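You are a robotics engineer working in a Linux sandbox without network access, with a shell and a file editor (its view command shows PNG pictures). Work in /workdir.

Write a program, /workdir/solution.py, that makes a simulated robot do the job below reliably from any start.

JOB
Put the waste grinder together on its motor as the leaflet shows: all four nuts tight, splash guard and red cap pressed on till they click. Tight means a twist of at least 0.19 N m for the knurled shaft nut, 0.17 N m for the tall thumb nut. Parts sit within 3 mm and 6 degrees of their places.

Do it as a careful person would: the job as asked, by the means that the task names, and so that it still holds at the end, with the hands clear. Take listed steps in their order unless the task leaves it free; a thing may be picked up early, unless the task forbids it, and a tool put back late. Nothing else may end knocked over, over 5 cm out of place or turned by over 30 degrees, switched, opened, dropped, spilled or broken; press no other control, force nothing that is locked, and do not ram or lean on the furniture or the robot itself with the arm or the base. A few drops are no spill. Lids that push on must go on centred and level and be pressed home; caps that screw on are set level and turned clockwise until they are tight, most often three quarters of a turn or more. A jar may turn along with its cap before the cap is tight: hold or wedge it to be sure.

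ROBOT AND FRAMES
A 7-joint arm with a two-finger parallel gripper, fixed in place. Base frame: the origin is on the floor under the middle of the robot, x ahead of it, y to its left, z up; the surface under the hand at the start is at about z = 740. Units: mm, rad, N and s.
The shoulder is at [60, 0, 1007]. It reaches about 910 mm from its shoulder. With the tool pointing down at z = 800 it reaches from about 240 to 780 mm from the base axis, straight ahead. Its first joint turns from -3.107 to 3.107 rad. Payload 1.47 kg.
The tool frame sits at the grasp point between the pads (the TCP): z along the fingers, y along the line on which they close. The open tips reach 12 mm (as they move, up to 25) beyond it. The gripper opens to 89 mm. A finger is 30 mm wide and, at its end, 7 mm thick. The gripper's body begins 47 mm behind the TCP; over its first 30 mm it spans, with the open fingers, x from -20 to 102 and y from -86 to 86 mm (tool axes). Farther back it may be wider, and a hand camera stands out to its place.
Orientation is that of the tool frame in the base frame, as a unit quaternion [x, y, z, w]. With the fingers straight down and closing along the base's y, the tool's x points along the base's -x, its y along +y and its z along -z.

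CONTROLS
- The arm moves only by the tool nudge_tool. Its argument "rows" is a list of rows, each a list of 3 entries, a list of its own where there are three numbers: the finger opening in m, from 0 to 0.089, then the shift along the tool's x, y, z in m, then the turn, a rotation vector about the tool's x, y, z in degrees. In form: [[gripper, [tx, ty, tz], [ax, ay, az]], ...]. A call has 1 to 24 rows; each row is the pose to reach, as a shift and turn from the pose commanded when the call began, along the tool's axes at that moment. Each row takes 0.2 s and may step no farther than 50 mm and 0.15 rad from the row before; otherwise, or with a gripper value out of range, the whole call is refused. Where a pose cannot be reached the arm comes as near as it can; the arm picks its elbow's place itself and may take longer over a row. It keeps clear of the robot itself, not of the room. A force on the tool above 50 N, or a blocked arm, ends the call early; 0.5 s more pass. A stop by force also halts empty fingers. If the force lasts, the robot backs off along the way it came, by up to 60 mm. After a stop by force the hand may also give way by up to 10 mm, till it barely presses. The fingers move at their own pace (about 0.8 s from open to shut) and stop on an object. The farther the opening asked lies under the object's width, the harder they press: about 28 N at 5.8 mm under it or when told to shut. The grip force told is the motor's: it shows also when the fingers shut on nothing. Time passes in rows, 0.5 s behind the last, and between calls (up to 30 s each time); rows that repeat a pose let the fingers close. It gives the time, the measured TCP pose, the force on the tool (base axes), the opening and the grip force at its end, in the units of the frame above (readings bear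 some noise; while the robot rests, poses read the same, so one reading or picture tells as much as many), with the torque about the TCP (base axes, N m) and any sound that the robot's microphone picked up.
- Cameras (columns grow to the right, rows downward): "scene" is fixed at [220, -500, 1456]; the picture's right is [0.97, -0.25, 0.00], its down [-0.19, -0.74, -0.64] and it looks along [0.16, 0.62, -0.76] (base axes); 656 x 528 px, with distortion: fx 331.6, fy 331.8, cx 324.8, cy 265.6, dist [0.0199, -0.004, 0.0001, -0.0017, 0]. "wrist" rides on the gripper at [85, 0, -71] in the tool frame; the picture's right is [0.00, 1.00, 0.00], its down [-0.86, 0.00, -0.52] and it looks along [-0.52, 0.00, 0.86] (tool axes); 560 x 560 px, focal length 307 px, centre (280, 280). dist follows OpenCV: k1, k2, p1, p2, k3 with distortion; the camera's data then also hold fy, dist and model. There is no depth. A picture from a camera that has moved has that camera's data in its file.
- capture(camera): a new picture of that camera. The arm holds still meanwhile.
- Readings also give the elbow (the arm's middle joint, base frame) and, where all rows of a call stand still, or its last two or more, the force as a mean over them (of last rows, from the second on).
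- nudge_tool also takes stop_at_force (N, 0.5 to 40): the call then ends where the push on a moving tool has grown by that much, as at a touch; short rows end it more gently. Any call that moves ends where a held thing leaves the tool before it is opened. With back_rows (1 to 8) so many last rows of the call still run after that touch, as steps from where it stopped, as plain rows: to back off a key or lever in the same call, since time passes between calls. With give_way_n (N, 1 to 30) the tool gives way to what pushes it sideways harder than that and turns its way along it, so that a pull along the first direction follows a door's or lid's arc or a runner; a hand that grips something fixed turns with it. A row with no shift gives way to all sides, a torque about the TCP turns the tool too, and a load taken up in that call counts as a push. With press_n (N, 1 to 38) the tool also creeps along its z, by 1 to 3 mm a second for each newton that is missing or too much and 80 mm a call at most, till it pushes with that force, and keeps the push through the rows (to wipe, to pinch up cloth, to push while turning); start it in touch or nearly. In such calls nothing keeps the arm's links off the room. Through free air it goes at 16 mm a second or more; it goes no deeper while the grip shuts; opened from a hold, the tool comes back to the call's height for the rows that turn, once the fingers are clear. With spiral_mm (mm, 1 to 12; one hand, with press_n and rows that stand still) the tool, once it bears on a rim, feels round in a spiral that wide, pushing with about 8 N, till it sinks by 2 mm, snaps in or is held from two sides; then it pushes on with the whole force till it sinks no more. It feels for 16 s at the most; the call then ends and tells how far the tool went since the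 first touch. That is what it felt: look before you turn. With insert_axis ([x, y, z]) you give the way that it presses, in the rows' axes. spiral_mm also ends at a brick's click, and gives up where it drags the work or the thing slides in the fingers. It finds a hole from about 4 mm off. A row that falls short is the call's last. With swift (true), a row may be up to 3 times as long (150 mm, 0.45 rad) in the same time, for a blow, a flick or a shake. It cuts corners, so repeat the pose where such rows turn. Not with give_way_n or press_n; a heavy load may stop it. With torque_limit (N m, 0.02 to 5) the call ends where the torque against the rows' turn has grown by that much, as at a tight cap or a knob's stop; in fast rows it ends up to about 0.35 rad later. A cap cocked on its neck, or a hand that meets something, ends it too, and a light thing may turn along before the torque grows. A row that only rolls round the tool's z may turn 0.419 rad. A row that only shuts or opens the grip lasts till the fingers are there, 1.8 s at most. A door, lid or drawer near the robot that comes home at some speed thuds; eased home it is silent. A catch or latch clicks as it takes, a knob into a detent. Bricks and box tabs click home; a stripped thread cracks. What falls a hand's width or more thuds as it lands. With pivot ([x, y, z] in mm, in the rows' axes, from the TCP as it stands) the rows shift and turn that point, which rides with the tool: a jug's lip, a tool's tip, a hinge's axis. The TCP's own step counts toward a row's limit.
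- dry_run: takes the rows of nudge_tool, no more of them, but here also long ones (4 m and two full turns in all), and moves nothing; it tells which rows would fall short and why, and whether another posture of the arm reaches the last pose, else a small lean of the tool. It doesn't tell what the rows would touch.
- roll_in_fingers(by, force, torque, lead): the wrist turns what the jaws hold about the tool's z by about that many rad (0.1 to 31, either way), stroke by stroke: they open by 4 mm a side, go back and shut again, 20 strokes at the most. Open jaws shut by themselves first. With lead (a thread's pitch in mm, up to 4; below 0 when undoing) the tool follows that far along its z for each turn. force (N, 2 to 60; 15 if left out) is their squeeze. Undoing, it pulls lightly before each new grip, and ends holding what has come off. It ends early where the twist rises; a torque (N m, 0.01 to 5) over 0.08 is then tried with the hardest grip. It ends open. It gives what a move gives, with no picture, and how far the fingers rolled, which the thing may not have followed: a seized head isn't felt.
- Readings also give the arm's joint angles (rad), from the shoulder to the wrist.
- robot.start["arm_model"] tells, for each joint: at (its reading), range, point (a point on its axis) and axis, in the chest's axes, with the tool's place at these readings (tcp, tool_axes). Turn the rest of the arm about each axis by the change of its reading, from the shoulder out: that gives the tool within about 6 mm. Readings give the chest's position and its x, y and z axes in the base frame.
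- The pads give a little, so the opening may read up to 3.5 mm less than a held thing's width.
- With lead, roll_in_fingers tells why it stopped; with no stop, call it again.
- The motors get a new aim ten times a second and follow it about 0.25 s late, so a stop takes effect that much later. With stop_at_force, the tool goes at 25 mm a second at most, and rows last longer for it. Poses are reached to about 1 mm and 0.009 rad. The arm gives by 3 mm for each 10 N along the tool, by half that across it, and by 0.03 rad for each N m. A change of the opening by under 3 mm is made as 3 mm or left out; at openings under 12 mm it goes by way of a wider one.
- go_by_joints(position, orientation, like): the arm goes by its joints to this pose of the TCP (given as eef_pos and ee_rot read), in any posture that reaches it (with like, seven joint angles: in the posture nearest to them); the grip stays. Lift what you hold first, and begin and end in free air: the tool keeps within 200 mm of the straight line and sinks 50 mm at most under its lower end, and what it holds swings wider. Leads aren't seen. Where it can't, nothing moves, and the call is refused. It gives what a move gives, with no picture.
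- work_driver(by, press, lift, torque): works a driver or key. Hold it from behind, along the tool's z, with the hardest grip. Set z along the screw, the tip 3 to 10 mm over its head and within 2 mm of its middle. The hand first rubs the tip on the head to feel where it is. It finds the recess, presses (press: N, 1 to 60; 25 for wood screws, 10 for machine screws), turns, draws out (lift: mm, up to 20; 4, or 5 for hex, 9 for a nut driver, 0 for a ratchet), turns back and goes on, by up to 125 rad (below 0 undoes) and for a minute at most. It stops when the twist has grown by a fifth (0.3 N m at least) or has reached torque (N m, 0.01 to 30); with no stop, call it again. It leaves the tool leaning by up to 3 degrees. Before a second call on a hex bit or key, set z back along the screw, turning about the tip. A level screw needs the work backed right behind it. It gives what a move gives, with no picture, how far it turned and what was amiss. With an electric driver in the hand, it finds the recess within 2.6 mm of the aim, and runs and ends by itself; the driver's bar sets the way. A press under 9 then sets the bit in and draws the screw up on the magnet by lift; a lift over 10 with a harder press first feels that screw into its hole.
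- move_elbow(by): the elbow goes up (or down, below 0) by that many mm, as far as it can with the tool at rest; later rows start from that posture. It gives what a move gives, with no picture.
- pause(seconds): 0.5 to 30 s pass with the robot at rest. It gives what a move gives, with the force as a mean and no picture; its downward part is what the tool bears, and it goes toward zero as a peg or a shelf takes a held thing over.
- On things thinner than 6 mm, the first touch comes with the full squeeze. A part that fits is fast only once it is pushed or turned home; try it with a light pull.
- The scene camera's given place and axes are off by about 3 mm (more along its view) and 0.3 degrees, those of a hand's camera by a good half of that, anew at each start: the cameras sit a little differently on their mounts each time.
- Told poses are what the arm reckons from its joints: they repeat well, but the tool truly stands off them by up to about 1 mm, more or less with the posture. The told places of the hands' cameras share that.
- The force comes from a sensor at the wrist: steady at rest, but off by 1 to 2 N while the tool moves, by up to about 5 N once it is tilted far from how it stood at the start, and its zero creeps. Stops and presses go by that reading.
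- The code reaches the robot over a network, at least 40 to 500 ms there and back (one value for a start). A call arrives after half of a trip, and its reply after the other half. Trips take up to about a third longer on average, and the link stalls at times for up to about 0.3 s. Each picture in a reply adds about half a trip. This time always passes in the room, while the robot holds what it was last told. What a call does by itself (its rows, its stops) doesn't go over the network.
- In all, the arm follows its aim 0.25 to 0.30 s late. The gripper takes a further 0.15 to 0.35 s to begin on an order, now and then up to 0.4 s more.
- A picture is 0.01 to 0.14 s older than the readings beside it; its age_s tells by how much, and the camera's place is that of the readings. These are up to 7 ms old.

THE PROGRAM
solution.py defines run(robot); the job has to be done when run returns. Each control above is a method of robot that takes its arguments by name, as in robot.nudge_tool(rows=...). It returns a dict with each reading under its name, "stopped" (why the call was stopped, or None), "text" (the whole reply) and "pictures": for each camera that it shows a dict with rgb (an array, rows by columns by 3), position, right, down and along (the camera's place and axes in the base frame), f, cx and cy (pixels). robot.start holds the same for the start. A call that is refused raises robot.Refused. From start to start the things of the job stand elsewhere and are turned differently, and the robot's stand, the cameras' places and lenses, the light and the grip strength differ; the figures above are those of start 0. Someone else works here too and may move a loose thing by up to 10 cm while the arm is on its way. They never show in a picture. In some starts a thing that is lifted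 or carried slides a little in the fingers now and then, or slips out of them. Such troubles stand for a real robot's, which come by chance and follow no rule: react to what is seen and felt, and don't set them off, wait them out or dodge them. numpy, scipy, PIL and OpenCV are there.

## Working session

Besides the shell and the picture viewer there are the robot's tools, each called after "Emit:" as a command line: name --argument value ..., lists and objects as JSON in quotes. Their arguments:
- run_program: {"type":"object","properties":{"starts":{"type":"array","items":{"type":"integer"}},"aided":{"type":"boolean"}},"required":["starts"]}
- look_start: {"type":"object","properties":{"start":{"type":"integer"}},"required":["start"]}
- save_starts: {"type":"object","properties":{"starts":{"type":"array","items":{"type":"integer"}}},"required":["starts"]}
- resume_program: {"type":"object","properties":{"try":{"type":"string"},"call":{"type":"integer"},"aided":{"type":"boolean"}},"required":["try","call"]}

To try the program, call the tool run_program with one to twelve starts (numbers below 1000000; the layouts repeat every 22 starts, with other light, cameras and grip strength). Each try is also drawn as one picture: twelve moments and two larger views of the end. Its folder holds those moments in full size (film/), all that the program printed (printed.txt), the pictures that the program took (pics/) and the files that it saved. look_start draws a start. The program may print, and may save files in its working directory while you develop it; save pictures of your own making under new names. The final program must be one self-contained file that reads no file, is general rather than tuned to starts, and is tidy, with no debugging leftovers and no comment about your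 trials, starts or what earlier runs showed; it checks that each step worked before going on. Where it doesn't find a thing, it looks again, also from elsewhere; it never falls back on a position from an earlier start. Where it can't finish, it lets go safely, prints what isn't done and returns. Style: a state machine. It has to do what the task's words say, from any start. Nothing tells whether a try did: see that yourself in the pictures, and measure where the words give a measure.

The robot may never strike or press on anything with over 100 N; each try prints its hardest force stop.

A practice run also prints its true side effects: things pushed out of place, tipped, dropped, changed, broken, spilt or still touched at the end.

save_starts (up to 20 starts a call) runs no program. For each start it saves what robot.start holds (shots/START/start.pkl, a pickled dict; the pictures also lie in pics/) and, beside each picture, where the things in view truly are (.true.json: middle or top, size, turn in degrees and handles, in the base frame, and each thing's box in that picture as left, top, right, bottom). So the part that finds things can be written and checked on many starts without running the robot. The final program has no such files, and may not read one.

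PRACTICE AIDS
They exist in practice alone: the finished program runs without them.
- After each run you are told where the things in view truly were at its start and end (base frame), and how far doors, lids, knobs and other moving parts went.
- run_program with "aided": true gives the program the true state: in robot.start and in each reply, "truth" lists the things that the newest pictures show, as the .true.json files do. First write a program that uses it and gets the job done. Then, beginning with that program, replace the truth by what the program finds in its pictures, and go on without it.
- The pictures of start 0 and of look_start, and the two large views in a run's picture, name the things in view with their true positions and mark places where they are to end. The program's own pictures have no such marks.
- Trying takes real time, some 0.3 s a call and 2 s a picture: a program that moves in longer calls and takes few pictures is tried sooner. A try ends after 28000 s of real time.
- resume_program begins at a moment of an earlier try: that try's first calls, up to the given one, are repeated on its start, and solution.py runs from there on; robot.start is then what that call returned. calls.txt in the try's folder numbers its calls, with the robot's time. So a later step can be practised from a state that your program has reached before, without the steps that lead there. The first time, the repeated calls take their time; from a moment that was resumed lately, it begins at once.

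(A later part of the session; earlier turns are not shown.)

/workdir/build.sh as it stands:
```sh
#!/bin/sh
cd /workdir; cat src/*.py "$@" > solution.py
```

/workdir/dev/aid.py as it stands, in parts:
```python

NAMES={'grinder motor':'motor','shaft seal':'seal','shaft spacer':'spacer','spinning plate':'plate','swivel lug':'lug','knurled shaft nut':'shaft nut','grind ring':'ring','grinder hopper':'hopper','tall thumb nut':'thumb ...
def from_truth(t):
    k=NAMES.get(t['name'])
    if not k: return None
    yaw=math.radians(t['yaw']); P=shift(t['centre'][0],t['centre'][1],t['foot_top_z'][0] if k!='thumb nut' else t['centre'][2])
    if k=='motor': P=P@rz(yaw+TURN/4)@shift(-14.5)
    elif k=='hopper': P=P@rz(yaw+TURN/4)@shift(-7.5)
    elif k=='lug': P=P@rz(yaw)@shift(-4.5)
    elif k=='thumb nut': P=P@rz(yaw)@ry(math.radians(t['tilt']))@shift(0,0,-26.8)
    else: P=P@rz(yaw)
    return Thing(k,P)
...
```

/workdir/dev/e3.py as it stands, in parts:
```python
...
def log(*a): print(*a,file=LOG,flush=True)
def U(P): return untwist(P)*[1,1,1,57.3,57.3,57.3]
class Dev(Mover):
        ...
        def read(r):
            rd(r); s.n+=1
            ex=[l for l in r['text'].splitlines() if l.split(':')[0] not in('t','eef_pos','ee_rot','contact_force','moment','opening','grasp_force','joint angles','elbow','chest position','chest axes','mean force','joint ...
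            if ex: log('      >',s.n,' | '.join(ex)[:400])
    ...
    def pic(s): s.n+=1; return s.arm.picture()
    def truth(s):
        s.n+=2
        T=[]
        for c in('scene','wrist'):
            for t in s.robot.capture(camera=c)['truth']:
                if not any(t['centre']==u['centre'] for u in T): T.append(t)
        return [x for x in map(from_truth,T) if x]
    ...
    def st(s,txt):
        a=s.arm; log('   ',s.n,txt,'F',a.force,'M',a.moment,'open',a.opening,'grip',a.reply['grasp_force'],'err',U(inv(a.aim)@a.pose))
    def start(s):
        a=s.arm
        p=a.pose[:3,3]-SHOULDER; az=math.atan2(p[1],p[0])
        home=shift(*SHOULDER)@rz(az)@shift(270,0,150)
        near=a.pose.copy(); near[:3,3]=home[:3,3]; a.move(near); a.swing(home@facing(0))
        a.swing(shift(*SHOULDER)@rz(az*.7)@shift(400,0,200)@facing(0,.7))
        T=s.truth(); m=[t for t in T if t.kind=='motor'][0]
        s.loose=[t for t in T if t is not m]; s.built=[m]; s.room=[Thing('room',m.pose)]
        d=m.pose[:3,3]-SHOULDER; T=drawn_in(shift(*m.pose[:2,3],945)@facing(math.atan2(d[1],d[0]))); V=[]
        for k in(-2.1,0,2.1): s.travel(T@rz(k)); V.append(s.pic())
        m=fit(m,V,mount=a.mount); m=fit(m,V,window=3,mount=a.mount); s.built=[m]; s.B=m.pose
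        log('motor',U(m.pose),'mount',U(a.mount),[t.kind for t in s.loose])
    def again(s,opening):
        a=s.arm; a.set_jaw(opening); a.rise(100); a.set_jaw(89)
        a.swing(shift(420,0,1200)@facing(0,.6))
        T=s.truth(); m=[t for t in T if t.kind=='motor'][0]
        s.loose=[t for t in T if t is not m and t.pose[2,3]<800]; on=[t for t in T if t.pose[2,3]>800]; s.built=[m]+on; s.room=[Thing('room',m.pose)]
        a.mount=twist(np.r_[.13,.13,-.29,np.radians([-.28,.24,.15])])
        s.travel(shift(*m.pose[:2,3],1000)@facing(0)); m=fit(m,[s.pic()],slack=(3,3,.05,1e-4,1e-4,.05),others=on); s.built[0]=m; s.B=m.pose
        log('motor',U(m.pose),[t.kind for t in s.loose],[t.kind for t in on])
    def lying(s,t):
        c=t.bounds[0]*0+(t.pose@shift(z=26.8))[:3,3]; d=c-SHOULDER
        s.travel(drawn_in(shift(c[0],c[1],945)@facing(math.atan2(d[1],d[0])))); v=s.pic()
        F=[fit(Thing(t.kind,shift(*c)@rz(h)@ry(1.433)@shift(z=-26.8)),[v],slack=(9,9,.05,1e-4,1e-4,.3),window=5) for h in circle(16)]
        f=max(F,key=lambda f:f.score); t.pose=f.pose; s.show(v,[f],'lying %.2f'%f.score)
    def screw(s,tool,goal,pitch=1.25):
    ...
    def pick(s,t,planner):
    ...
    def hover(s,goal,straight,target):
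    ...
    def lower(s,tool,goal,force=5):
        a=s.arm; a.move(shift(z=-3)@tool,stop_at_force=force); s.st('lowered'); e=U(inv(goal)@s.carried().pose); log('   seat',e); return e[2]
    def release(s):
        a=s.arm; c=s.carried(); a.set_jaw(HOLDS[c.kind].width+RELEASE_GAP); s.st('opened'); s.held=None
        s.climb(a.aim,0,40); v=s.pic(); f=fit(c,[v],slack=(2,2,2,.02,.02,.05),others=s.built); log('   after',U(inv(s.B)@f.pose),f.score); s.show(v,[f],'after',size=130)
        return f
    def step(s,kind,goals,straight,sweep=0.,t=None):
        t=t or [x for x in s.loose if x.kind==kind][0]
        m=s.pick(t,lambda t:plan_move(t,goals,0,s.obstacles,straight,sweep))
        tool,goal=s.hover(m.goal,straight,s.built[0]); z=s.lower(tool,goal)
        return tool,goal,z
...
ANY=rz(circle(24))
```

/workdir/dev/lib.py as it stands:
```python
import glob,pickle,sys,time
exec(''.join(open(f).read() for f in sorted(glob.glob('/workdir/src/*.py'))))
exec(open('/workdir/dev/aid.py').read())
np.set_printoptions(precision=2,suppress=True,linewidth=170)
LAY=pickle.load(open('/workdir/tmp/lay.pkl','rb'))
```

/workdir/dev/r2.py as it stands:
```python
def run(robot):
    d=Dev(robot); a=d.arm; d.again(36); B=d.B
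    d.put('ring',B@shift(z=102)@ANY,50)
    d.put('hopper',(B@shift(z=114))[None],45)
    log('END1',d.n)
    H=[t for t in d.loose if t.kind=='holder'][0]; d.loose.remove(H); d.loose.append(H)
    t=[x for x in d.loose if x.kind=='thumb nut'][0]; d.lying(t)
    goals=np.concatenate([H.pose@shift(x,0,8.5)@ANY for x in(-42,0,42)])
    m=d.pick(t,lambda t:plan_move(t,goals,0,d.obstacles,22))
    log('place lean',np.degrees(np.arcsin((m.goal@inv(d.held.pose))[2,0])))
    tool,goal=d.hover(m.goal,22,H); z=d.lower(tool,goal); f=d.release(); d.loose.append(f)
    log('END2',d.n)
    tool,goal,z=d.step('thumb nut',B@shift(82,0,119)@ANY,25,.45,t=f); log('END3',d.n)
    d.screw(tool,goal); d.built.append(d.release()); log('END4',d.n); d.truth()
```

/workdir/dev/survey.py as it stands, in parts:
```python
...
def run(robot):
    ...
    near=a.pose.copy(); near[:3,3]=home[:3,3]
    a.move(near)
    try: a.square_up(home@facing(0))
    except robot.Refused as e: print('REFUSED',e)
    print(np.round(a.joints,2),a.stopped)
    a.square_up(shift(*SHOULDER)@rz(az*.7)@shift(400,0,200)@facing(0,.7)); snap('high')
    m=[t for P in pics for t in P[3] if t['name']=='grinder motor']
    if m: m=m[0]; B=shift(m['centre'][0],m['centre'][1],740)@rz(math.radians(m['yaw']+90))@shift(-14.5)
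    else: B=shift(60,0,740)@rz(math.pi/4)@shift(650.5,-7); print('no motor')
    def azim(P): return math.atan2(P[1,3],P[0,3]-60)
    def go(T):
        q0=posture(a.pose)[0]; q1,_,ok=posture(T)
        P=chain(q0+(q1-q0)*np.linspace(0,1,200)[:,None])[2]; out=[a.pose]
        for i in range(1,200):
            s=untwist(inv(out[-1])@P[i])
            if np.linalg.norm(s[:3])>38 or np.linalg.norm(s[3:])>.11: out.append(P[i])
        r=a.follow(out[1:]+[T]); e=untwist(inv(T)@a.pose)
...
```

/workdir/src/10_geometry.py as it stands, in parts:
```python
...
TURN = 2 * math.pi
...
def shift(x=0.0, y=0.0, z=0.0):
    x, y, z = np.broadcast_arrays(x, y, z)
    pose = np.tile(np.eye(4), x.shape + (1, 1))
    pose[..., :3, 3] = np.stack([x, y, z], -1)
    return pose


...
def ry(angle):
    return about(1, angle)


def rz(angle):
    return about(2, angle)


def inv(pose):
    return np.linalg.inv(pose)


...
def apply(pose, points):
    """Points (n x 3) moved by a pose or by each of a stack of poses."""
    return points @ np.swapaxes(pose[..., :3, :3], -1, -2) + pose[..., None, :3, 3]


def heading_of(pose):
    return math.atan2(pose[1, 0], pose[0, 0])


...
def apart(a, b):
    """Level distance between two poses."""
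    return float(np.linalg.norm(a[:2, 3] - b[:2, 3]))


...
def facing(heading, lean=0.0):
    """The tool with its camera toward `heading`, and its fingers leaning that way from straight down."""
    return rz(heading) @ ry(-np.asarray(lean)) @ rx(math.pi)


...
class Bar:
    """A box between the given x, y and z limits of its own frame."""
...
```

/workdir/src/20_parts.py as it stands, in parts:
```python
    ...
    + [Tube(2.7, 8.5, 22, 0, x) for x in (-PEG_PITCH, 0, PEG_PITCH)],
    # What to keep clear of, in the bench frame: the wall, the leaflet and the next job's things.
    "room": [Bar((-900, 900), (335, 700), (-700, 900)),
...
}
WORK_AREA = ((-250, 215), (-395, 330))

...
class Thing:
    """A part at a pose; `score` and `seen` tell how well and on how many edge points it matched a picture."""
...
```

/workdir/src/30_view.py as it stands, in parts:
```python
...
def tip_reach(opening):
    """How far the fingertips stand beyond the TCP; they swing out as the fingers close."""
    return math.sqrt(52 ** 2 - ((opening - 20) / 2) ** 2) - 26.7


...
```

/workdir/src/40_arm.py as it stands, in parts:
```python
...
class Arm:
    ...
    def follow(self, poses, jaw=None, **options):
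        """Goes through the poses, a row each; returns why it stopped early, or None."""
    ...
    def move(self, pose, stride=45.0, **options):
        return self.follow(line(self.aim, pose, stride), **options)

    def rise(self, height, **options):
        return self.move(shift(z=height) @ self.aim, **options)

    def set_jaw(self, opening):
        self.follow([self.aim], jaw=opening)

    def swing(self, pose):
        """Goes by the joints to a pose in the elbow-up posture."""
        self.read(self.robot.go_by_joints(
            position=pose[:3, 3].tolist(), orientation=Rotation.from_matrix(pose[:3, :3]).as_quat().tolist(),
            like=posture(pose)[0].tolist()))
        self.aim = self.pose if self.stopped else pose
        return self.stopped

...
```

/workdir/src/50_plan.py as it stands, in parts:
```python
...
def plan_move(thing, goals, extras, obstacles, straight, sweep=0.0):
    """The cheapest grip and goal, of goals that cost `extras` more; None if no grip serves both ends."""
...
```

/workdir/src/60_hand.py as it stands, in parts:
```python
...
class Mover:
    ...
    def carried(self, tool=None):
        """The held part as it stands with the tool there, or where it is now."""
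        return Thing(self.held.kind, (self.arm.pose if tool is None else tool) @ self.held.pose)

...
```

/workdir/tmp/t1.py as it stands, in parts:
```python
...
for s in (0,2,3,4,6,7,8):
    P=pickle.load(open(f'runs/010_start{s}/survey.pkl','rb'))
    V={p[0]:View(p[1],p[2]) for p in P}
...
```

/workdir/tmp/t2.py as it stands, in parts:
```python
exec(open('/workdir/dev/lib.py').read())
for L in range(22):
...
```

```bash
cd /workdir && cat > tmp/t3.py <<'E'
exec(open('/workdir/dev/lib.py').read())
import json
LL={}
for s in range(80):
    for c in ('scene','wrist'):
        for t in json.load(open(f'shots/{s}/pics/000_{c}.true.json'))['things']:
            LL.setdefault(s%22,[])
            if not any(t['centre']==u['centre'] for u in LL[s%22]): LL[s%22].append(t)
for s in range(11):
    for p in pickle.load(open(f'runs/010_start{s}/survey.pkl','rb')):
        for t in p[3]:
            if not any(np.linalg.norm(np.subtract(t['centre'],u['centre']))<3 and t['name']==u['name'] for u in LL[s]): LL[s].append(t)
pickle.dump(LL,open('tmp/lay.pkl','wb'))
for L in range(22):
    m=[from_truth(t) for t in LL[L] if t['name']=='grinder motor']
    if not m: print(L,'no motor'); continue
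    B=m[0].pose; by=math.degrees(heading_of(B))
    print(L,len([t for t in LL[L] if t['name'] in NAMES]),B[:2,3].round(),round(by),[(t['name'][:7],tuple(int(x) for x in apply(inv(B),np.array([t['centre']]))[0].round()),round(t['yaw']+90-by)) for t in LL[L] if 'leaf' in t['name'] or 'holder' in t['name'] or 'resin' in t['name']])
B=[from_truth(t) for t in LL[0] if t['name']=='grinder motor'][0].pose
for t in LL[0]:
    if t['name'] not in NAMES: print(t['name'],apply(inv(B),np.array([t['centre']]))[0].round(),t['size'],t['yaw'],t['tilt'],t['foot_top_z'])
E
python3 tmp/t3.py; python3 - <<'E'
import pickle,cv2,numpy as np
P=pickle.load(open(f'/workdir/runs/010_start0/survey.pkl','rb')); Q=pickle.load(open(f'/workdir/runs/010_start2/survey.pkl','rb'))
cv2.imwrite('/workdir/tmp/a.png',np.hstack([P[1][1]['rgb'][...,::-1],P[5][1]['rgb'][...,::-1],Q[1][1]['rgb'][...,::-1]]))
E
```

```text
0 20 [492.  50.] 0 [('nut hol', (-164, -225, 11), 0), ('leaflet', (284, 47, 133), 2), ('resin c', (80, -415, 55), 0)]
1 15 [455. 526.] 45 [('nut hol', (-165, -225, 11), 0), ('leaflet', (311, 66, 133), -5), ('resin c', (80, -416, 55), 0)]
2 15 [420. 420.] 45 [('nut hol', (-165, -225, 11), 0), ('leaflet', (325, -9, 133), 4), ('resin c', (79, -415, 55), 0)]
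3 20 [492. 150.] 0 [('nut hol', (-164, -225, 11), 0), ('resin c', (80, -415, 55), 0), ('leaflet', (308, 75, 133), -3)]
4 18 [492. 250.] 0 [('nut hol', (-164, -225, 11), 0), ('leaflet', (332, 35, 133), -3), ('resin c', (80, -415, 55), 0)]
5 15 [526. 455.] 45 [('nut hol', (-165, -225, 11), 0), ('leaflet', (291, 26, 133), 5), ('resin c', (80, -414, 55), 0)]
6 19 [592.  50.] 0 [('nut hol', (-162, -225, 11), 0), ('nut hol', (-164, -225, 11), 0), ('leaflet', (322, -43, 133), 3), ('resin c', (80, -415, 55), 0)]
7 21 [492. 350.] 0 [('nut hol', (-164, -225, 11), 0), ('resin c', (80, -415, 55), 0), ('leaflet', (330, -24, 133), 4)]
8 15 [492.   0.] 0 [('nut hol', (-164, -225, 11), 0), ('resin c', (80, -415, 55), 0), ('leaflet', (310, -121, 133), 4)]
9 15 [349. 490.] 45 [('resin c', (80, -415, 55), 0), ('nut hol', (-165, -225, 11), 0), ('leaflet', (329, -76, 133), -1)]
10 15 [420. 349.] 45 [('nut hol', (-165, -225, 11), 0), ('leaflet', (323, -107, 133), -1), ('resin c', (80, -414, 55), 0)]
11 15 [420. 561.] 45 [('nut hol', (-165, -225, 11), 0)]
12 15 [314. 455.] 45 [('resin c', (80, -414, 55), 0), ('nut hol', (-165, -225, 11), 0)]
13 16 [384. 384.] 45 [('nut hol', (-180, -230, 11), 13), ('leaflet', (292, 94, 133), -3)]
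14 15 [349. 490.] 45 [('nut hol', (-165, -225, 11), 0), ('resin c', (80, -415, 55), 0)]
15 18 [ 420. -420.] -45 []
16 15 [420. 490.] 45 [('nut hol', (-165, -225, 11), 0)]
17 14 [455. 455.] 45 []
18 15 [492. 250.] 0 [('nut hol', (-164, -225, 11), 0), ('resin c', (80, -415, 55), 0)]
19 18 [592.   0.] 0 [('nut hol', (-164, -225, 11), 0)]
20 15 [420. 420.] 45 [('nut hol', (-165, -225, 11), 0)]
21 16 [542. 150.] 0 []
housing seal [-160. -425.    3.] [56.0, 56.0, 6.0] -90.0 0 [740.0, 746.0]
inlet elbow [ -38. -420.   15.] [23.0, 38.0, 30.0] -90.0 0 [740.0, 770.0]
leaflet [284.  47. 133.] [420.0, 193.0, 265.0] -88.0 0 [740.0, 1005.0]
resin cartridge [  80. -415.   55.] [41.0, 41.0, 111.0] -90.0 0 [740.0, 851.0]
```

View /workdir/tmp/a.png

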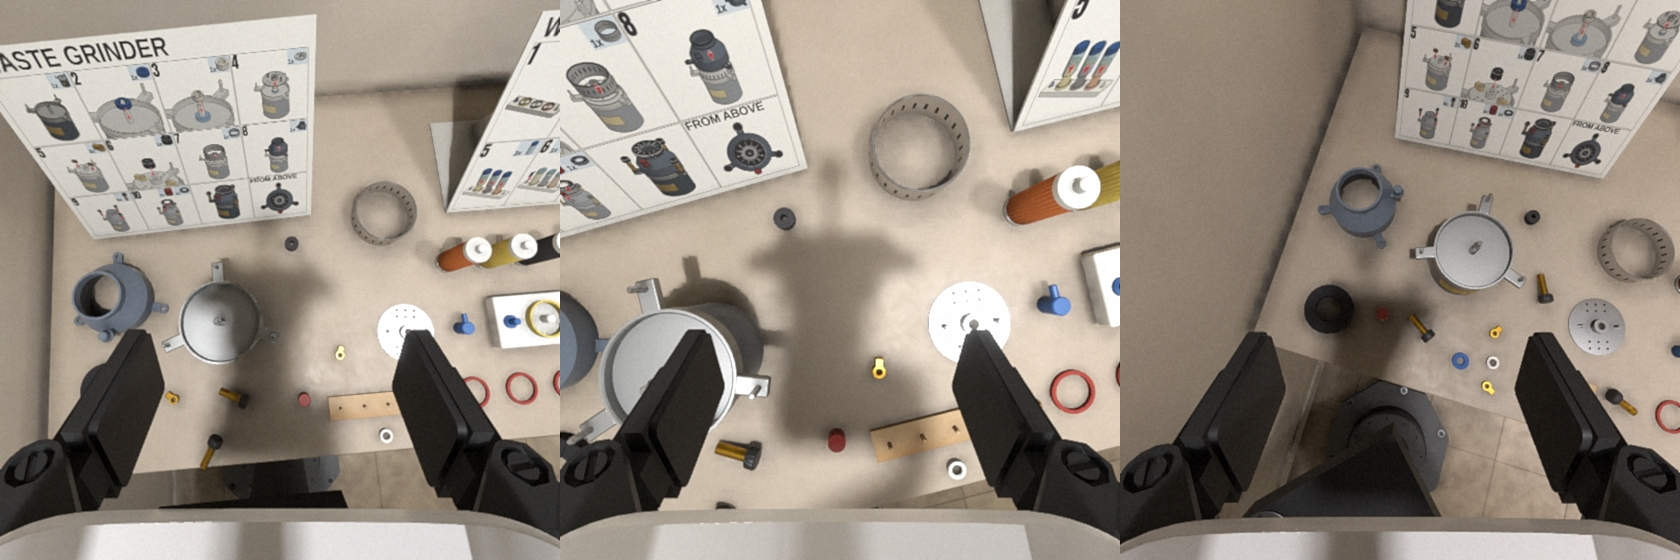

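```bash
cd /workdir && python3 - <<'E'
p='/workdir/src/20_parts.py'; s=open(p).read()
a=s.index("    # What to keep clear of"); b=s.index("WORK_AREA")
s=s[:a]+'''    "leaflet": [Bar((0, 2), (-210, 210), (0, 310), ry(math.radians(31.5)))],
    "easel": [Bar((35, 195), (-210, 210), (0, 50)), Bar((90, 195), (-210, 210), (0, 140))],
    # The wall and the next job's things, in the bench frame.
    "room": [Bar((-900, 900), (335, 700), (-700, 900)),
             Bar((0, 200), (-900, -385), (0, 310), shift(200) @ ry(math.radians(31.5))),
             Bar((55, 105), (-900, -392), (0, 112)), Bar((-244, 55), (-900, -395), (0, 42))],
}
'''+s[b:]
open(p,'w').write(s)
p='/workdir/dev/e3.py'; s=open(p).read()
s=s.replace("s.room=[Thing('room',m.pose)]\n        a.mount","s.room=[Thing('room',m.pose),Thing('leaflet',m.pose@shift(187.5,47)),Thing('easel',m.pose@shift(187.5,47))]\n        a.mount")
s=s.replace("a.swing(shift(420,0,1200)@facing(0,.6))\n        T=s.truth()","a.swing(shift(380,0,1200)@facing(0,.6))\n        T=s.truth(); a.swing(shift(380,-150,1200)@facing(-.3,.5)); T+=[t for t in s.truth() if min(apart(t.pose,u.pose)+(t.kind!=u.kind)*9 for u in T)>5]")
open(p,'w').write(s)
E
./build.sh dev/aid.py dev/e3.py dev/r2.py
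```

```text
(no output)
```

Emit:
resume_program --try "016_start0" --call 258 --aided true

```text
start 0: the program crashed; ended at 471 s after 55 calls; force stops 0; side effects: none; picture: runs/018_start0/film.png
truly, at the start (base frame, mm): shaft seal middle [294.0, 265.0, 744.0], turned -108.0 degrees; shaft spacer middle [276.0, -207.0, 745.0], turned -5.0 degrees; spinning plate middle [449.0, -269.0, 748.0], turned 83.0 degrees; swivel lug middle [370.0, 162.0, 746.0], turned 48.0 degrees; swivel lug middle [423.0, -143.0, 746.0], turned -17.0 degrees; grind ring middle [672.0, -250.0, 760.0], turned 107.0 degrees; grinder hopper middle [560.0, 254.0, 781.0], turned -87.0 degrees; knurled shaft nut middle [632.0, -73.0, 748.0], turned 90.0 degrees; tall thumb nut middle [276.0, 98.0, 750.0], turned -141.0 degrees; tall thumb nut middle [332.0, -300.0, 751.0], turned -174.0 degrees; tall thumb nut middle [363.0, 53.0, 751.0], turned 147.0 degrees; splash guard middle [395.0, 275.0, 748.0], turned 111.0 degrees; inlet cap middle [349.0, -70.0, 749.0], turned 41.0 degrees; grinder motor middle [507.0, 50.0, 814.0], turned -90.0 degrees; nut holder middle [328.0, -175.0, 751.0], turned -90.0 degrees
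truly, at the end (base frame, mm): spinning plate middle [493.0, 50.0, 870.0], turned 84.0 degrees; swivel lug middle [489.0, 13.0, 870.0], turned -95.0 degrees; grind ring middle [492.0, 50.0, 863.0], turned -105.0 degrees; grinder hopper middle [501.0, 51.0, 896.0], turned -90.0 degrees; knurled shaft nut middle [493.0, 50.0, 886.0], turned 25.0 degrees; tall thumb nut middle [276.0, 98.0, 750.0], turned -141.0 degrees; tall thumb nut middle [332.0, -300.0, 751.0], turned -174.0 degrees; tall thumb nut middle [363.0, 53.0, 751.0], turned 147.0 degrees; splash guard middle [395.0, 275.0, 748.0], turned 111.0 degrees; inlet cap middle [349.0, -70.0, 749.0], turned 41.0 degrees; grinder motor middle [507.0, 50.0, 814.0], turned -90.0 degrees; leaflet middle [776.0, 97.0, 873.0], turned -88.0 degrees; nut holder middle [328.0, -175.0, 751.0], turned -90.0 degrees
Traceback (most recent call last):
  File "solution.py", line 873, in run
    H=[t for t in d.loose if t.kind=='holder'][0]; d.loose.remove(H); d.loose.append(H)
      ~~~~~~~~~~~~~~~~~~~~~~~~~~~~~~~~~~~~~~~~^^^
IndexError: list index out of range
```

```bash
cd /workdir && cat runs/018_start0/log.txt | sed 's/the force on the tool changed by as much.*/FORCE/' | cut -c1-170
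```

```text
motor [493.13  49.65 740.    -0.    -0.    -0.35] ['ring', 'hopper', 'thumb nut', 'thumb nut', 'thumb nut', 'guard', 'cap'] ['plate', 'lug', 'lug', 'shaft nut']
ring plan 7.068906883190242 lean 0.0 j [-0.31  0.84 -0.    1.32 -0.    0.98 -0.04]
    14 pre F [ 0.9  0.  -0.2] M [-0.01  0.12  0.  ] open 21.6 grip 0.0 err [-0.21 -0.    0.16 -0.13 -0.1  -0.07]
MOVED
ring plan 7.440248416292036 lean 0.0 j [-0.39  1.05 -0.    0.94 -0.    1.15  1.18]
    20 pre F [ 0.8 -0.3 -0.1] M [ 0.03  0.11 -0.01] open 21.6 grip 0.1 err [-0.2   0.1  -0.74  0.    0.16 -0.  ]
   fit [-1.21  0.   -0.02  0.   -0.   -0.01] 0.4728102029069712
    25 down F [ 0.9 -0.2  0.1] M [0.03 0.14 0.  ] open 21.6 grip 0.1 err [-0.46  0.03  0.34 -0.08  0.08 -0.  ]
    26 shut F [ 0.7 -0.5  0. ] M [ 0.01  0.13 -0.06] open 4.8 grip 26.7 err [-0.26  0.03  0.14 -0.08  0.08  0.16]
   fit shut [-0.43 -0.46  0.01 -0.   -0.   -0.  ] 0.4727524777230275
   held [  0.32 -55.17  50.53]
    28 lifted F [ 0.6 -0.3 -2.4] M [ 0.04  0.22 -0.04] open 4.8 grip 26.6 err [-0.24  0.49  0.04 -0.32  0.16 -0.  ]
    30 hover F [ 0.9  0.  -2.7] M [-0.08 -0.01 -0.02] open 4.8 grip 26.5 err [ 0.23  0.22  0.21  0.01  0.27 -0.02]
   in hand [ 0.3   1.46  0.02  1.93 -0.86 -0.  ] 0.6113933215089019 target [-0.06  0.13 -0.3  -0.   -0.    0.11] 0.5793631596174657 336
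    32 aligned F [ 0.6 -0.1 -2.9] M [-0.06 -0.04  0.  ] open 4.8 grip 27.1 err [-0.31 -0.05 -0.22 -0.09  0.22 -0.02]
      > 33 stopped in row 2: FORCE
    33 lowered F [ 0.6 -0.2 -1.8] M [0.01 0.07 0.  ] open 4.8 grip 27.1 err [ 0.  0.  0. -0.  0.  0.]
   seat [-0.11  0.02  1.13 -0.18  0.19  0.08]
    34 opened F [ 0.8 -0.2  0. ] M [ 0.02  0.12 -0.02] open 14.9 grip 0.3 err [ 0.  -0.  -0.1 -0.   0.   0. ]
   after [  -1.09    0.41  101.16   -0.19    0.4  -104.92] 0.663100575450287
hopper plan 2.307015760698013 lean 0.0 j [ 0.48  0.45  0.    1.87 -0.    0.82  0.21]
    39 pre F [ 0.7 -0.1  0.1] M [ 0.01  0.1  -0.01] open 88.8 grip 0.1 err [ 0.06  0.13  0.22  0.13 -0.1  -0.06]
   fit [ 0.75 -1.1  -0.08 -0.    0.    0.01] 0.6125759556165961
    44 down F [ 0.6 -0.2 -0.1] M [ 0.02  0.08 -0.01] open 88.8 grip 0.0 err [-0.02 -0.37  0.05  0.13 -0.1  -0.06]
    45 shut F [ 0.4 -0.3  0.4] M [-0.09  0.08 -0.03] open 79.9 grip 27.9 err [-0.05 -0.27 -0.05  0.11  0.02 -0.06]
   fit shut [-0.09  0.24 -0.04 -0.    0.    0.03] 0.5752890352639444
   held [-0.02  0.19 84.72]
    47 lifted F [ 0.9 -0.2 -2.1] M [ 0.02  0.13 -0.02] open 79.9 grip 27.8 err [-0.59  0.21  0.5   0.13 -0.1  -0.06]
    49 hover F [ 0.5 -0.3 -1.8] M [ 0.04  0.06 -0.01] open 79.9 grip 28.3 err [-0.23  0.53 -0.18  0.02 -0.23 -0.15]
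   in hand [-0.22  0.39 -0.27 -0.12  0.15 -0.2 ] 0.6564580515440163 target [-0.28  0.62  0.04  0.   -0.   -0.15] 0.5623039162176604 121
    51 aligned F [ 0.6 -0.2 -1.8] M [ 0.03  0.07 -0.01] open 79.9 grip 27.7 err [-0.1   0.69 -0.01  0.02 -0.23 -0.15]
      > 52 stopped in row 2: FORCE
    52 lowered F [ 0.7 -0.1 -1.6] M [ 0.02  0.09 -0.02] open 79.9 grip 28.0 err [ 0. -0.  0.  0. -0. -0.]
   seat [-0.1   0.36  0.31 -0.03  0.23  0.15]
    53 opened F [ 0.4 -0.1  0.2] M [ 0.01  0.06 -0.01] open 88.8 grip 0.1 err [ 0.19  0.04 -0.3   0.   -0.   -0.  ]
   after [ -0.27   0.73 114.15  -0.23   0.38  -0.08] 0.6555307580419819
END1 55
```

```bash
cd /workdir && tail -1 runs/018_start0/calls.txt; cat > dev/r2.py <<'E'
def run(robot):
    d=Dev(robot); a=d.arm; d.again(89); B=d.B
    d.loose=[t for t in d.loose if t.kind!='holder']
    H=Thing('holder',B@shift(-164,-225)@rz(TURN/4)); d.loose.append(H)
    t=[x for x in d.loose if x.kind=='thumb nut'][0]; d.lying(t)
    goals=np.concatenate([H.pose@shift(x,0,8.5)@ANY for x in(-42,0,42)])
    m=d.pick(t,lambda t:plan_move(t,goals,0,d.obstacles,22))
    log('place lean',np.degrees(np.arcsin((m.goal@inv(d.held.pose))[2,0])))
    tool,goal=d.hover(m.goal,22,H); z=d.lower(tool,goal); f=d.release(); d.loose.append(f)
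    log('END2',d.n)
    f.pose=shift(*f.pose[:2,3],748.5); tr=d.truth; d.truth=lambda:[f]
    tool,goal,z=d.step('thumb nut',B@shift(82,0,119)@ANY,25,.45,t=f); log('END3',d.n); d.truth=tr
    d.screw(tool,goal); d.built.append(d.release()); log('END4',d.n); d.truth()
    tool,goal,z=d.step('guard',B@shift(z=183)@ANY,22); log('END5',d.n)
    d.built.append(d.release()); log('END6',d.n,[U(inv(B)@t.pose) for t in d.truth() if t.kind=='guard'])
    tool,goal,z=d.step('cap',B@shift(-66,0,168.5)@ANY,25); log('END7',d.n)
    a.move(shift(z=-8)@tool,stop_at_force=25); d.st('pressed'); log(U(inv(goal)@d.carried().pose))
    d.built.append(d.release()); log('END8',d.n,[U(inv(B)@t.pose) for t in d.truth() if t.kind=='cap'])
E
./build.sh dev/aid.py dev/e3.py dev/r2.py
```

```text
313 470.4 s capture
```

Emit:
resume_program --try "018_start0" --call 313 --aided true

```text
start 0: the program ran to its end; ended at 729 s after 154 calls; force stops 0; side effects: none; picture: runs/019_start0/film.png
truly, at the start (base frame, mm): shaft seal middle [294.0, 265.0, 744.0], turned -108.0 degrees; shaft spacer middle [276.0, -207.0, 745.0], turned -5.0 degrees; spinning plate middle [449.0, -269.0, 748.0], turned 83.0 degrees; swivel lug middle [370.0, 162.0, 746.0], turned 48.0 degrees; swivel lug middle [423.0, -143.0, 746.0], turned -17.0 degrees; grind ring middle [672.0, -250.0, 760.0], turned 107.0 degrees; grinder hopper middle [560.0, 254.0, 781.0], turned -87.0 degrees; knurled shaft nut middle [632.0, -73.0, 748.0], turned 90.0 degrees; tall thumb nut middle [276.0, 98.0, 750.0], turned -141.0 degrees; tall thumb nut middle [332.0, -300.0, 751.0], turned -174.0 degrees; tall thumb nut middle [363.0, 53.0, 751.0], turned 147.0 degrees; splash guard middle [395.0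, 275.0, 748.0], turned 111.0 degrees; inlet cap middle [349.0, -70.0, 749.0], turned 41.0 degrees; grinder motor middle [507.0, 50.0, 814.0], turned -90.0 degrees; nut holder middle [328.0, -175.0, 751.0], turned -90.0 degrees
truly, at the end (base frame, mm): spinning plate middle [493.0, 50.0, 870.0], turned 84.0 degrees; swivel lug middle [497.0, 87.0, 870.0], turned 84.0 degrees; swivel lug middle [490.0, 13.0, 870.0], turned -95.0 degrees; grind ring middle [492.0, 50.0, 863.0], turned -105.0 degrees; grinder hopper middle [500.0, 51.0, 896.0], turned -90.0 degrees; knurled shaft nut middle [493.0, 50.0, 886.0], turned 26.0 degrees; tall thumb nut middle [575.0, 51.0, 888.0], turned -7.0 degrees; tall thumb nut middle [332.0, -300.0, 751.0], turned -174.0 degrees; tall thumb nut middle [363.0, 53.0, 751.0], turned 147.0 degrees; splash guard middle [494.0, 51.0, 936.0], turned 74.0 degrees; inlet cap middle [427.0, 51.0, 923.0], turned 120.0 degrees; grinder motor middle [507.0, 50.0, 814.0], turned -90.0 degrees; nut holder middle [328.0, -174.0, 751.0], turned -90.0 degrees; leaflet middle [776.0, 97.0, 873.0], turned -88.0 degrees
```

```bash
cd /workdir && cat runs/019_start0/log.txt | sed 's/the force on the tool changed by as much.*row.s line, as far along as the tool got/FORCE/' | grep -v ' pre F\| down F\|lifted\|aligned'| cut -c1-170
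```

```text
motor [493.09  50.89 740.    -0.    -0.    -0.04] ['thumb nut', 'thumb nut', 'thumb nut', 'guard', 'cap'] ['plate', 'lug', 'ring', 'hopper', 'shaft nut', 'lug']
thumb nut plan 7.881552939174221 lean 23.0 j [ 0.17 -0.05  0.    2.75  0.36  0.79 -2.74]
   fit [ 0.06  0.9  -0.09  1.9  -0.1  -0.27] 0.6059034671132436
    23 shut F [ 0.4 -0.3 -0.1] M [ 0.02  0.07 -0.02] open 24.7 grip 27.9 err [ 0.1  -0.41 -0.    0.16  0.01 -0.05]
   fit shut [-0.1  -0.14 -0.71  0.08 -0.   -0.01] 0.7650127442756607
   held [37.87  0.43 44.4 ]
place lean -59.09710298510855
    27 hover F [ 0.4 -0.3 -0.7] M [ 0.01 -0.01 -0.06] open 24.7 grip 28.1 err [-0.05 -0.32 -0.5  -0.02  0.15  0.08]
   in hand [-0.7  -0.7  -1.08 -0.43 -1.13  0.03] 0.6313124078951007 target [-0.59  1.72 -1.61  0.    0.   -0.53] 0.566479316281795 218
    30 lowered F [ 0.1 -0.3  3.1] M [ 0.04  0.07 -0.07] open 24.7 grip 28.2 err [-1.52 -0.74 -1.2  -0.03 -0.    0.12]
   seat [-0.25 -0.62 -1.08  0.12 -0.   -0.03]
    31 opened F [ 0.4 -0.5 -0.1] M [ 0.02  0.   -0.08] open 34.8 grip 0.2 err [ 0.55 -0.61 -0.18 -0.03 -0.    0.12]
   after [-164.51 -225.25    7.98    0.55   -0.66  149.96] 0.6823577148786341
END2 33
thumb nut plan 3.087936455585284 lean 0.0 j [-0.58 -0.22 -0.    2.77 -0.    0.59 -0.05]
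   fit [-0.07  0.62 -0.   -0.    0.   -0.  ] 0.4675374863860803
    41 shut F [ 0.3 -0.2  0.1] M [ 0.02  0.05 -0.01] open 25.2 grip 27.7 err [-0.26 -0.13 -0.26  0.19 -0.17  0.13]
   fit shut [ 0.18 -0.2   0.   -0.   -0.    0.  ] 0.4644531923361826
   held [ 0.72  0.44 68.5 ]
    45 hover F [ 0.5 -0.2 -0.3] M [ 0.03  0.08 -0.01] open 25.2 grip 27.9 err [-0.18 -0.45  0.3   0.04 -0.06  0.18]
   in hand [-0.05 -0.8   0.18 -1.04 -0.53 -0.01] 0.5064984374380648 target [ 0.14 -0.96  0.12  0.    0.   -0.52] 0.6371754598277715 170
      > 48 stopped in row 1: FORCE
    48 lowered F [ 0.8 -0.5  0.3] M [ 0.02  0.03 -0.02] open 24.7 grip 27.9 err [-0.  0.  0. -0. -0.  0.]
   seat [-0.07 -1.53  8.18  0.   -0.07 -0.18]
END3 48
    49 turn dz -0.20 done 0.0 F [-1.7 -3.6  1. ] M [0.01 0.02 0.01] open 24.7 grip 27.5 err [ 1.12  1.28 -0.61 -0.03  0.34  0.  ]
    61 turn dz -2.00 done 1.2 F [-1.6 -4.2  2.9] M [-0.17  0.22  0.02] open 24.7 grip 28.1 err [ 1.72  1.32 -0.6  -0.35  0.16  0.  ]
    73 turn dz -4.10 done 2.6 F [-0.2 -4.2  2. ] M [-0.12  0.22  0.  ] open 24.7 grip 27.7 err [ 1.72  1.32 -0.29 -0.2   0.33 -0.32]
    85 turn dz -6.00 done 4.1 F [ 0.  -4.1  0.3] M [-0.11  0.19 -0.01] open 24.7 grip 28.2 err [ 1.72  1.32 -0.18 -0.11  0.25 -0.08]
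    97 turn dz -7.80 done 5.5 F [ 0.6 -4.   0.2] M [-0.11  0.15  0.01] open 24.7 grip 28.2 err [ 1.53  1.31 -0.17 -0.11  0.25 -0.24]
      > 101 stopped in row 4: the torque grew by the amount asked; the commanded pose is now the measured one
    101 turn dz -7.80 done 6.0 F [-0.3 -1.4  0.4] M [ 0.02  0.05 -0.13] open 24.5 grip 27.7 err [ 0.  0.  0.  0.  0. -0.]
    105 tight 6.04 turns F [ 2.5 -2.4  0.2] M [0.09 0.02 0.24] open 24.5 grip 27.9 err [ 0.18  0.9  -0.15 -0.23 -0.19 -0.41]
    106 opened F [ 0.6 -0.6  0.3] M [ 0.07  0.08 -0.02] open 34.3 grip 0.1 err [-0.63  0.05 -0.15 -0.14 -0.05  0.18]
   after [ 80.86  -3.01 113.49  -1.95  -2.03  56.56] 0.6813965850108183
END4 108
guard plan 3.201084672298837 lean 0.0 j [ 0.62  0.24  0.    2.4  -0.    0.5   0.09]
   fit [-0.49 -0.75 -0.01  0.   -0.    0.  ] 0.33465927312543775
    120 shut F [ 0.5 -0.6  0.2] M [ 0.02  0.03 -0.01] open 28.1 grip 28.1 err [-0.21  0.11  0.1  -0.03  0.11  0.09]
   fit shut [ 0.04 -0.52 -0.    0.    0.    0.  ] 0.3251112286048049
   held [  0.62 -30.58  28.  ]
    124 hover F [ 0.5 -0.5 -0.6] M [ 0.04  0.07 -0.03] open 28.1 grip 28.2 err [ 0.2   0.55 -0.09  0.04  0.12 -0.06]
   in hand [ 1.02  0.91 -2.01  0.76 -0.04 -0.05] 0.6562861878372007 target [ 0.22  0.53  0.19 -0.   -0.    0.26] 0.529590716016658 98
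      > 127 stopped in row 1: FORCE
    127 lowered F [-0.3 -0.7  1.1] M [ 0.04  0.06 -0.01] open 28.1 grip 28.2 err [ 0.  0.  0.  0.  0. -0.]
   seat [-0.15 -0.02  3.4   0.   -0.04  0.06]
END5 127
    128 opened F [ 0.3 -0.5  0.3] M [ 0.05  0.04 -0.02] open 39.1 grip 0.1 err [-0.   0.   0.1  0.   0.  -0. ]
   after [  0.1   -0.27 184.8    0.23   0.56  75.06] 0.7425120067943739
END6 130 [array([  0.91,   0.11, 188.  ,   0.  ,  -0.  ,  74.04])]
cap plan 4.0391847566650085 lean 0.0 j [-0.24 -0.12 -0.    2.86 -0.    0.39  1.07]
   fit [-0.51 -1.62 -0.    0.    0.    0.  ] 0.6259919639690119
    141 shut F [ 0.5 -0.4  0.3] M [ 0.05  0.08 -0.02] open 22.1 grip 28.0 err [-0.17 -0.37 -0.31 -0.25  0.05  0.05]
   fit shut [ 0.46 -1.1  -0.   -0.    0.    0.  ] 0.5747754636215638
   held [ 0.93 -0.66 31.1 ]
    145 hover F [ 0.4 -0.4 -0.1] M [ 0.04  0.06 -0.02] open 22.1 grip 28.1 err [-0.25 -0.38 -0.1   0.02  0.06  0.02]
   in hand [ 0.42  0.74 -0.74  1.7  -0.98 -0.01] 0.7110122905434337 target [-0.37  0.07 -0.05  0.    0.   -0.4 ] 0.3846412537391935 34
      > 148 stopped in row 1: FORCE
    148 lowered F [ 0.9 -0.4  1.2] M [ 0.03  0.05 -0.02] open 22.1 grip 28.0 err [-0.  0. -0.  0.  0.  0.]
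   seat [-0.6  -0.43  5.06 -0.06  0.01 -0.02]
END7 148
      > 149 heard: snap
    149 pressed F [-5.2 -2.8 21.5] M [-0.03  0.18  0.01] open 22.1 grip 28.1 err [  1.03   0.44 -11.45  -0.     0.63   0.02]
[-0.95 -1.06  3.46 -0.57  0.28 -0.02]
    150 opened F [ 0.3 -0.2  0.2] M [ 0.02  0.06 -0.02] open 31.9 grip 0.0 err [  1.03   0.44 -11.45  -0.     0.63   0.02]
   after [-67.03  -0.7  169.18  -0.07  -0.22 120.  ] 0.897400981459071
END8 152 [array([-66.09,   0.07, 173.  ,   0.  ,  -0.  , 120.05])]
```

View /workdir/runs/019_start0/sheet.png

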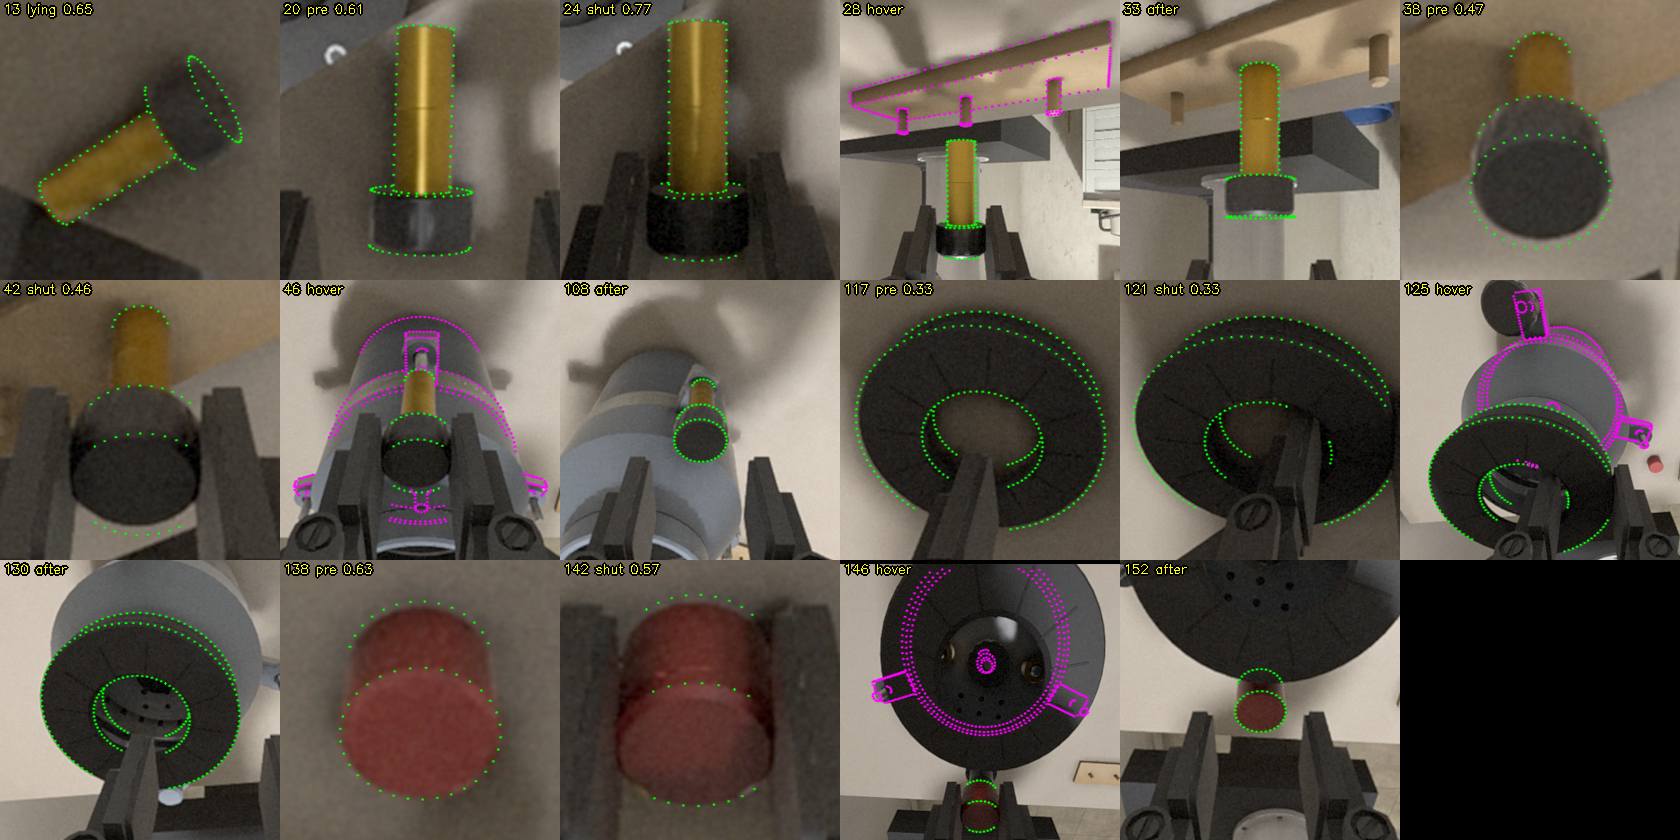

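```bash
cd /workdir
tail -1 runs/019_start0/calls.txt; cat > dev/r2.py <<'E'
def run(robot):
    d=Dev(robot); a=d.arm
    a.rise(40); a.set_jaw(70)
    T=shift(493.3,50,740+203.3+tip_reach(70))@facing(0)
    a.swing(shift(z=20)@T); a.move(shift(z=-6)@T,stop_at_force=3); d.st('touch %.1f'%(a.pose[2,3]-T[2,3]))
    for f in (8,12,16,20,25,30,35):
        a.follow([a.aim]*6,press_n=f); d.st('press %d %.1f'%(f,a.pose[2,3]-T[2,3]))
        if 'heard' in a.reply['text']: log(a.reply['text'][-400:],[k for k in a.reply]); break
    a.rise(40); log([(t.kind,U(t.pose)) for t in d.truth() if t.kind in('guard','cap')])
    a.swing(shift(400,0,1100)@facing(0,.3)); d.pic()
E
./build.sh dev/aid.py dev/e3.py dev/r2.py
```

```text
467 728.9 s capture
```

Emit:
resume_program --try "019_start0" --call 467 --aided true

```text
start 0: the program ran to its end; ended at 748 s after 14 calls; force stops 0; side effects: none; picture: runs/020_start0/film.png
truly, at the start (base frame, mm): shaft seal middle [294.0, 265.0, 744.0], turned -108.0 degrees; shaft spacer middle [276.0, -207.0, 745.0], turned -5.0 degrees; spinning plate middle [449.0, -269.0, 748.0], turned 83.0 degrees; swivel lug middle [370.0, 162.0, 746.0], turned 48.0 degrees; swivel lug middle [423.0, -143.0, 746.0], turned -17.0 degrees; grind ring middle [672.0, -250.0, 760.0], turned 107.0 degrees; grinder hopper middle [560.0, 254.0, 781.0], turned -87.0 degrees; knurled shaft nut middle [632.0, -73.0, 748.0], turned 90.0 degrees; tall thumb nut middle [276.0, 98.0, 750.0], turned -141.0 degrees; tall thumb nut middle [332.0, -300.0, 751.0], turned -174.0 degrees; tall thumb nut middle [363.0, 53.0, 751.0], turned 147.0 degrees; splash guard middle [395.0, 275.0, 748.0], turned 111.0 degrees; inlet cap middle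 [349.0, -70.0, 749.0], turned 41.0 degrees; grinder motor middle [507.0, 50.0, 814.0], turned -90.0 degrees; nut holder middle [328.0, -175.0, 751.0], turned -90.0 degrees
truly, at the end (base frame, mm): spinning plate middle [493.0, 50.0, 870.0], turned 84.0 degrees; swivel lug middle [497.0, 87.0, 870.0], turned 84.0 degrees; grind ring middle [492.0, 50.0, 863.0], turned -105.0 degrees; grinder hopper middle [501.0, 51.0, 896.0], turned -90.0 degrees; knurled shaft nut middle [493.0, 50.0, 886.0], turned 26.0 degrees; tall thumb nut middle [575.0, 51.0, 888.0], turned -7.0 degrees; tall thumb nut middle [332.0, -300.0, 751.0], turned -174.0 degrees; tall thumb nut middle [363.0, 53.0, 751.0], turned 147.0 degrees; splash guard middle [493.0, 51.0, 935.0], turned 75.0 degrees; inlet cap middle [427.0, 51.0, 923.0], turned 120.0 degrees; grinder motor middle [508.0, 50.0, 814.0], turned -90.0 degrees; nut holder middle [328.0, -174.0, 751.0], turned -90.0 degrees
```

```bash
cd /workdir && cat runs/020_start0/log.txt | cut -c1-330; ls runs/020_start0/pics runs/019_start0/pics | head -20; cat runs/019_start0/pics/*028*wrist.json | head -c 900
```

```text
      > 4 stopped in row 1: the force on the tool changed by as much as was asked; the commanded pose now lies on the row's line, as far along as the tool got
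    4 touch -0.2 F [ 0.3 -0.3  1.4] M [-0.01  0.06 -0.03] open 70.1 grip 0.3 err [ 0.  0.  0. -0. -0.  0.]
    5 press 8 -0.5 F [-2.8 -0.6  7.8] M [-0.02  0.16 -0.03] open 70.8 grip 1.8 err [-0.  0.  0. -0. -0.  0.]
    6 press 12 -0.8 F [-4.9 -0.8 12.5] M [-0.04  0.24 -0.02] open 71.5 grip 4.2 err [ 0. -0.  0. -0. -0.  0.]
    7 press 16 -0.6 F [-4.9 -1.1 15.8] M [-0.08  0.32 -0.02] open 70.8 grip 5.5 err [ 0.  0. -0. -0. -0.  0.]
    8 press 20 -1.2 F [-8.9 -0.9 19.6] M [-0.05  0.34 -0.02] open 71.5 grip 8.2 err [0. 0. 0. 0. 0. 0.]
      > 9 heard: snap
    9 press 25 -2.0 F [-12.5  -1.1  26.3] M [-0.07  0.51 -0.02] open 71.5 grip 10.2 err [ 0.  0.  0. -0.  0. -0.]
ontact_force: [-12.5, -1.1, 26.3]
mean force: [-11.31, -1.33, 24.52]
moment: [-0.07, 0.51, -0.02]
opening: 71.5
grasp_force: 10.2
joint angles: [0.113, -0.098, 0.003, 2.171, -0.003, 1.068, 0.119]
elbow: [83.0, 2.9, 1304.0]
joints allow a turn about the tool's z of: [2.967, -3.142]
chest position: [-0.9, 0.1, 1006.9]
chest axes: [[1.0, 0.0, 0.0008], [0.0, 1.0, 0.0], [-0.0008, 0.0, 1.0]]
heard: snap ['stopped', 'text', 't', 'eef_pos', 'ee_rot', 'contact_force', 'mean force', 'moment', 'opening', 'grasp_force', 'joint angles', 'elbow', "joints allow a turn about the tool's z of", 'chest position', 'chest axes', 'heard', 'truth', 'pictures']
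      > 10 stopped in row 1: the held thing left the tool; the commanded pose is now the measured one
[('guard', array([493.  ,  51.  , 927.  ,   0.  ,   0.  ,  75.01])), ('cap', array([427.  ,  51.  , 913.  ,   0.  ,   0.  , 120.01]))]
runs/019_start0/pics:
361_wrist.json
361_wrist.png
366_scene.json
366_scene.png
367_wrist.json
367_wrist.png
369_scene.json
369_scene.png
370_wrist.json
370_wrist.png
372_wrist.json
372_wrist.png
374_wrist.json
374_wrist.png
379_scene.json
379_scene.png
380_wrist.json
380_wrist.png
381_wrist.jsoncat: 'runs/019_start0/pics/*028*wrist.json': No such file or directory
```

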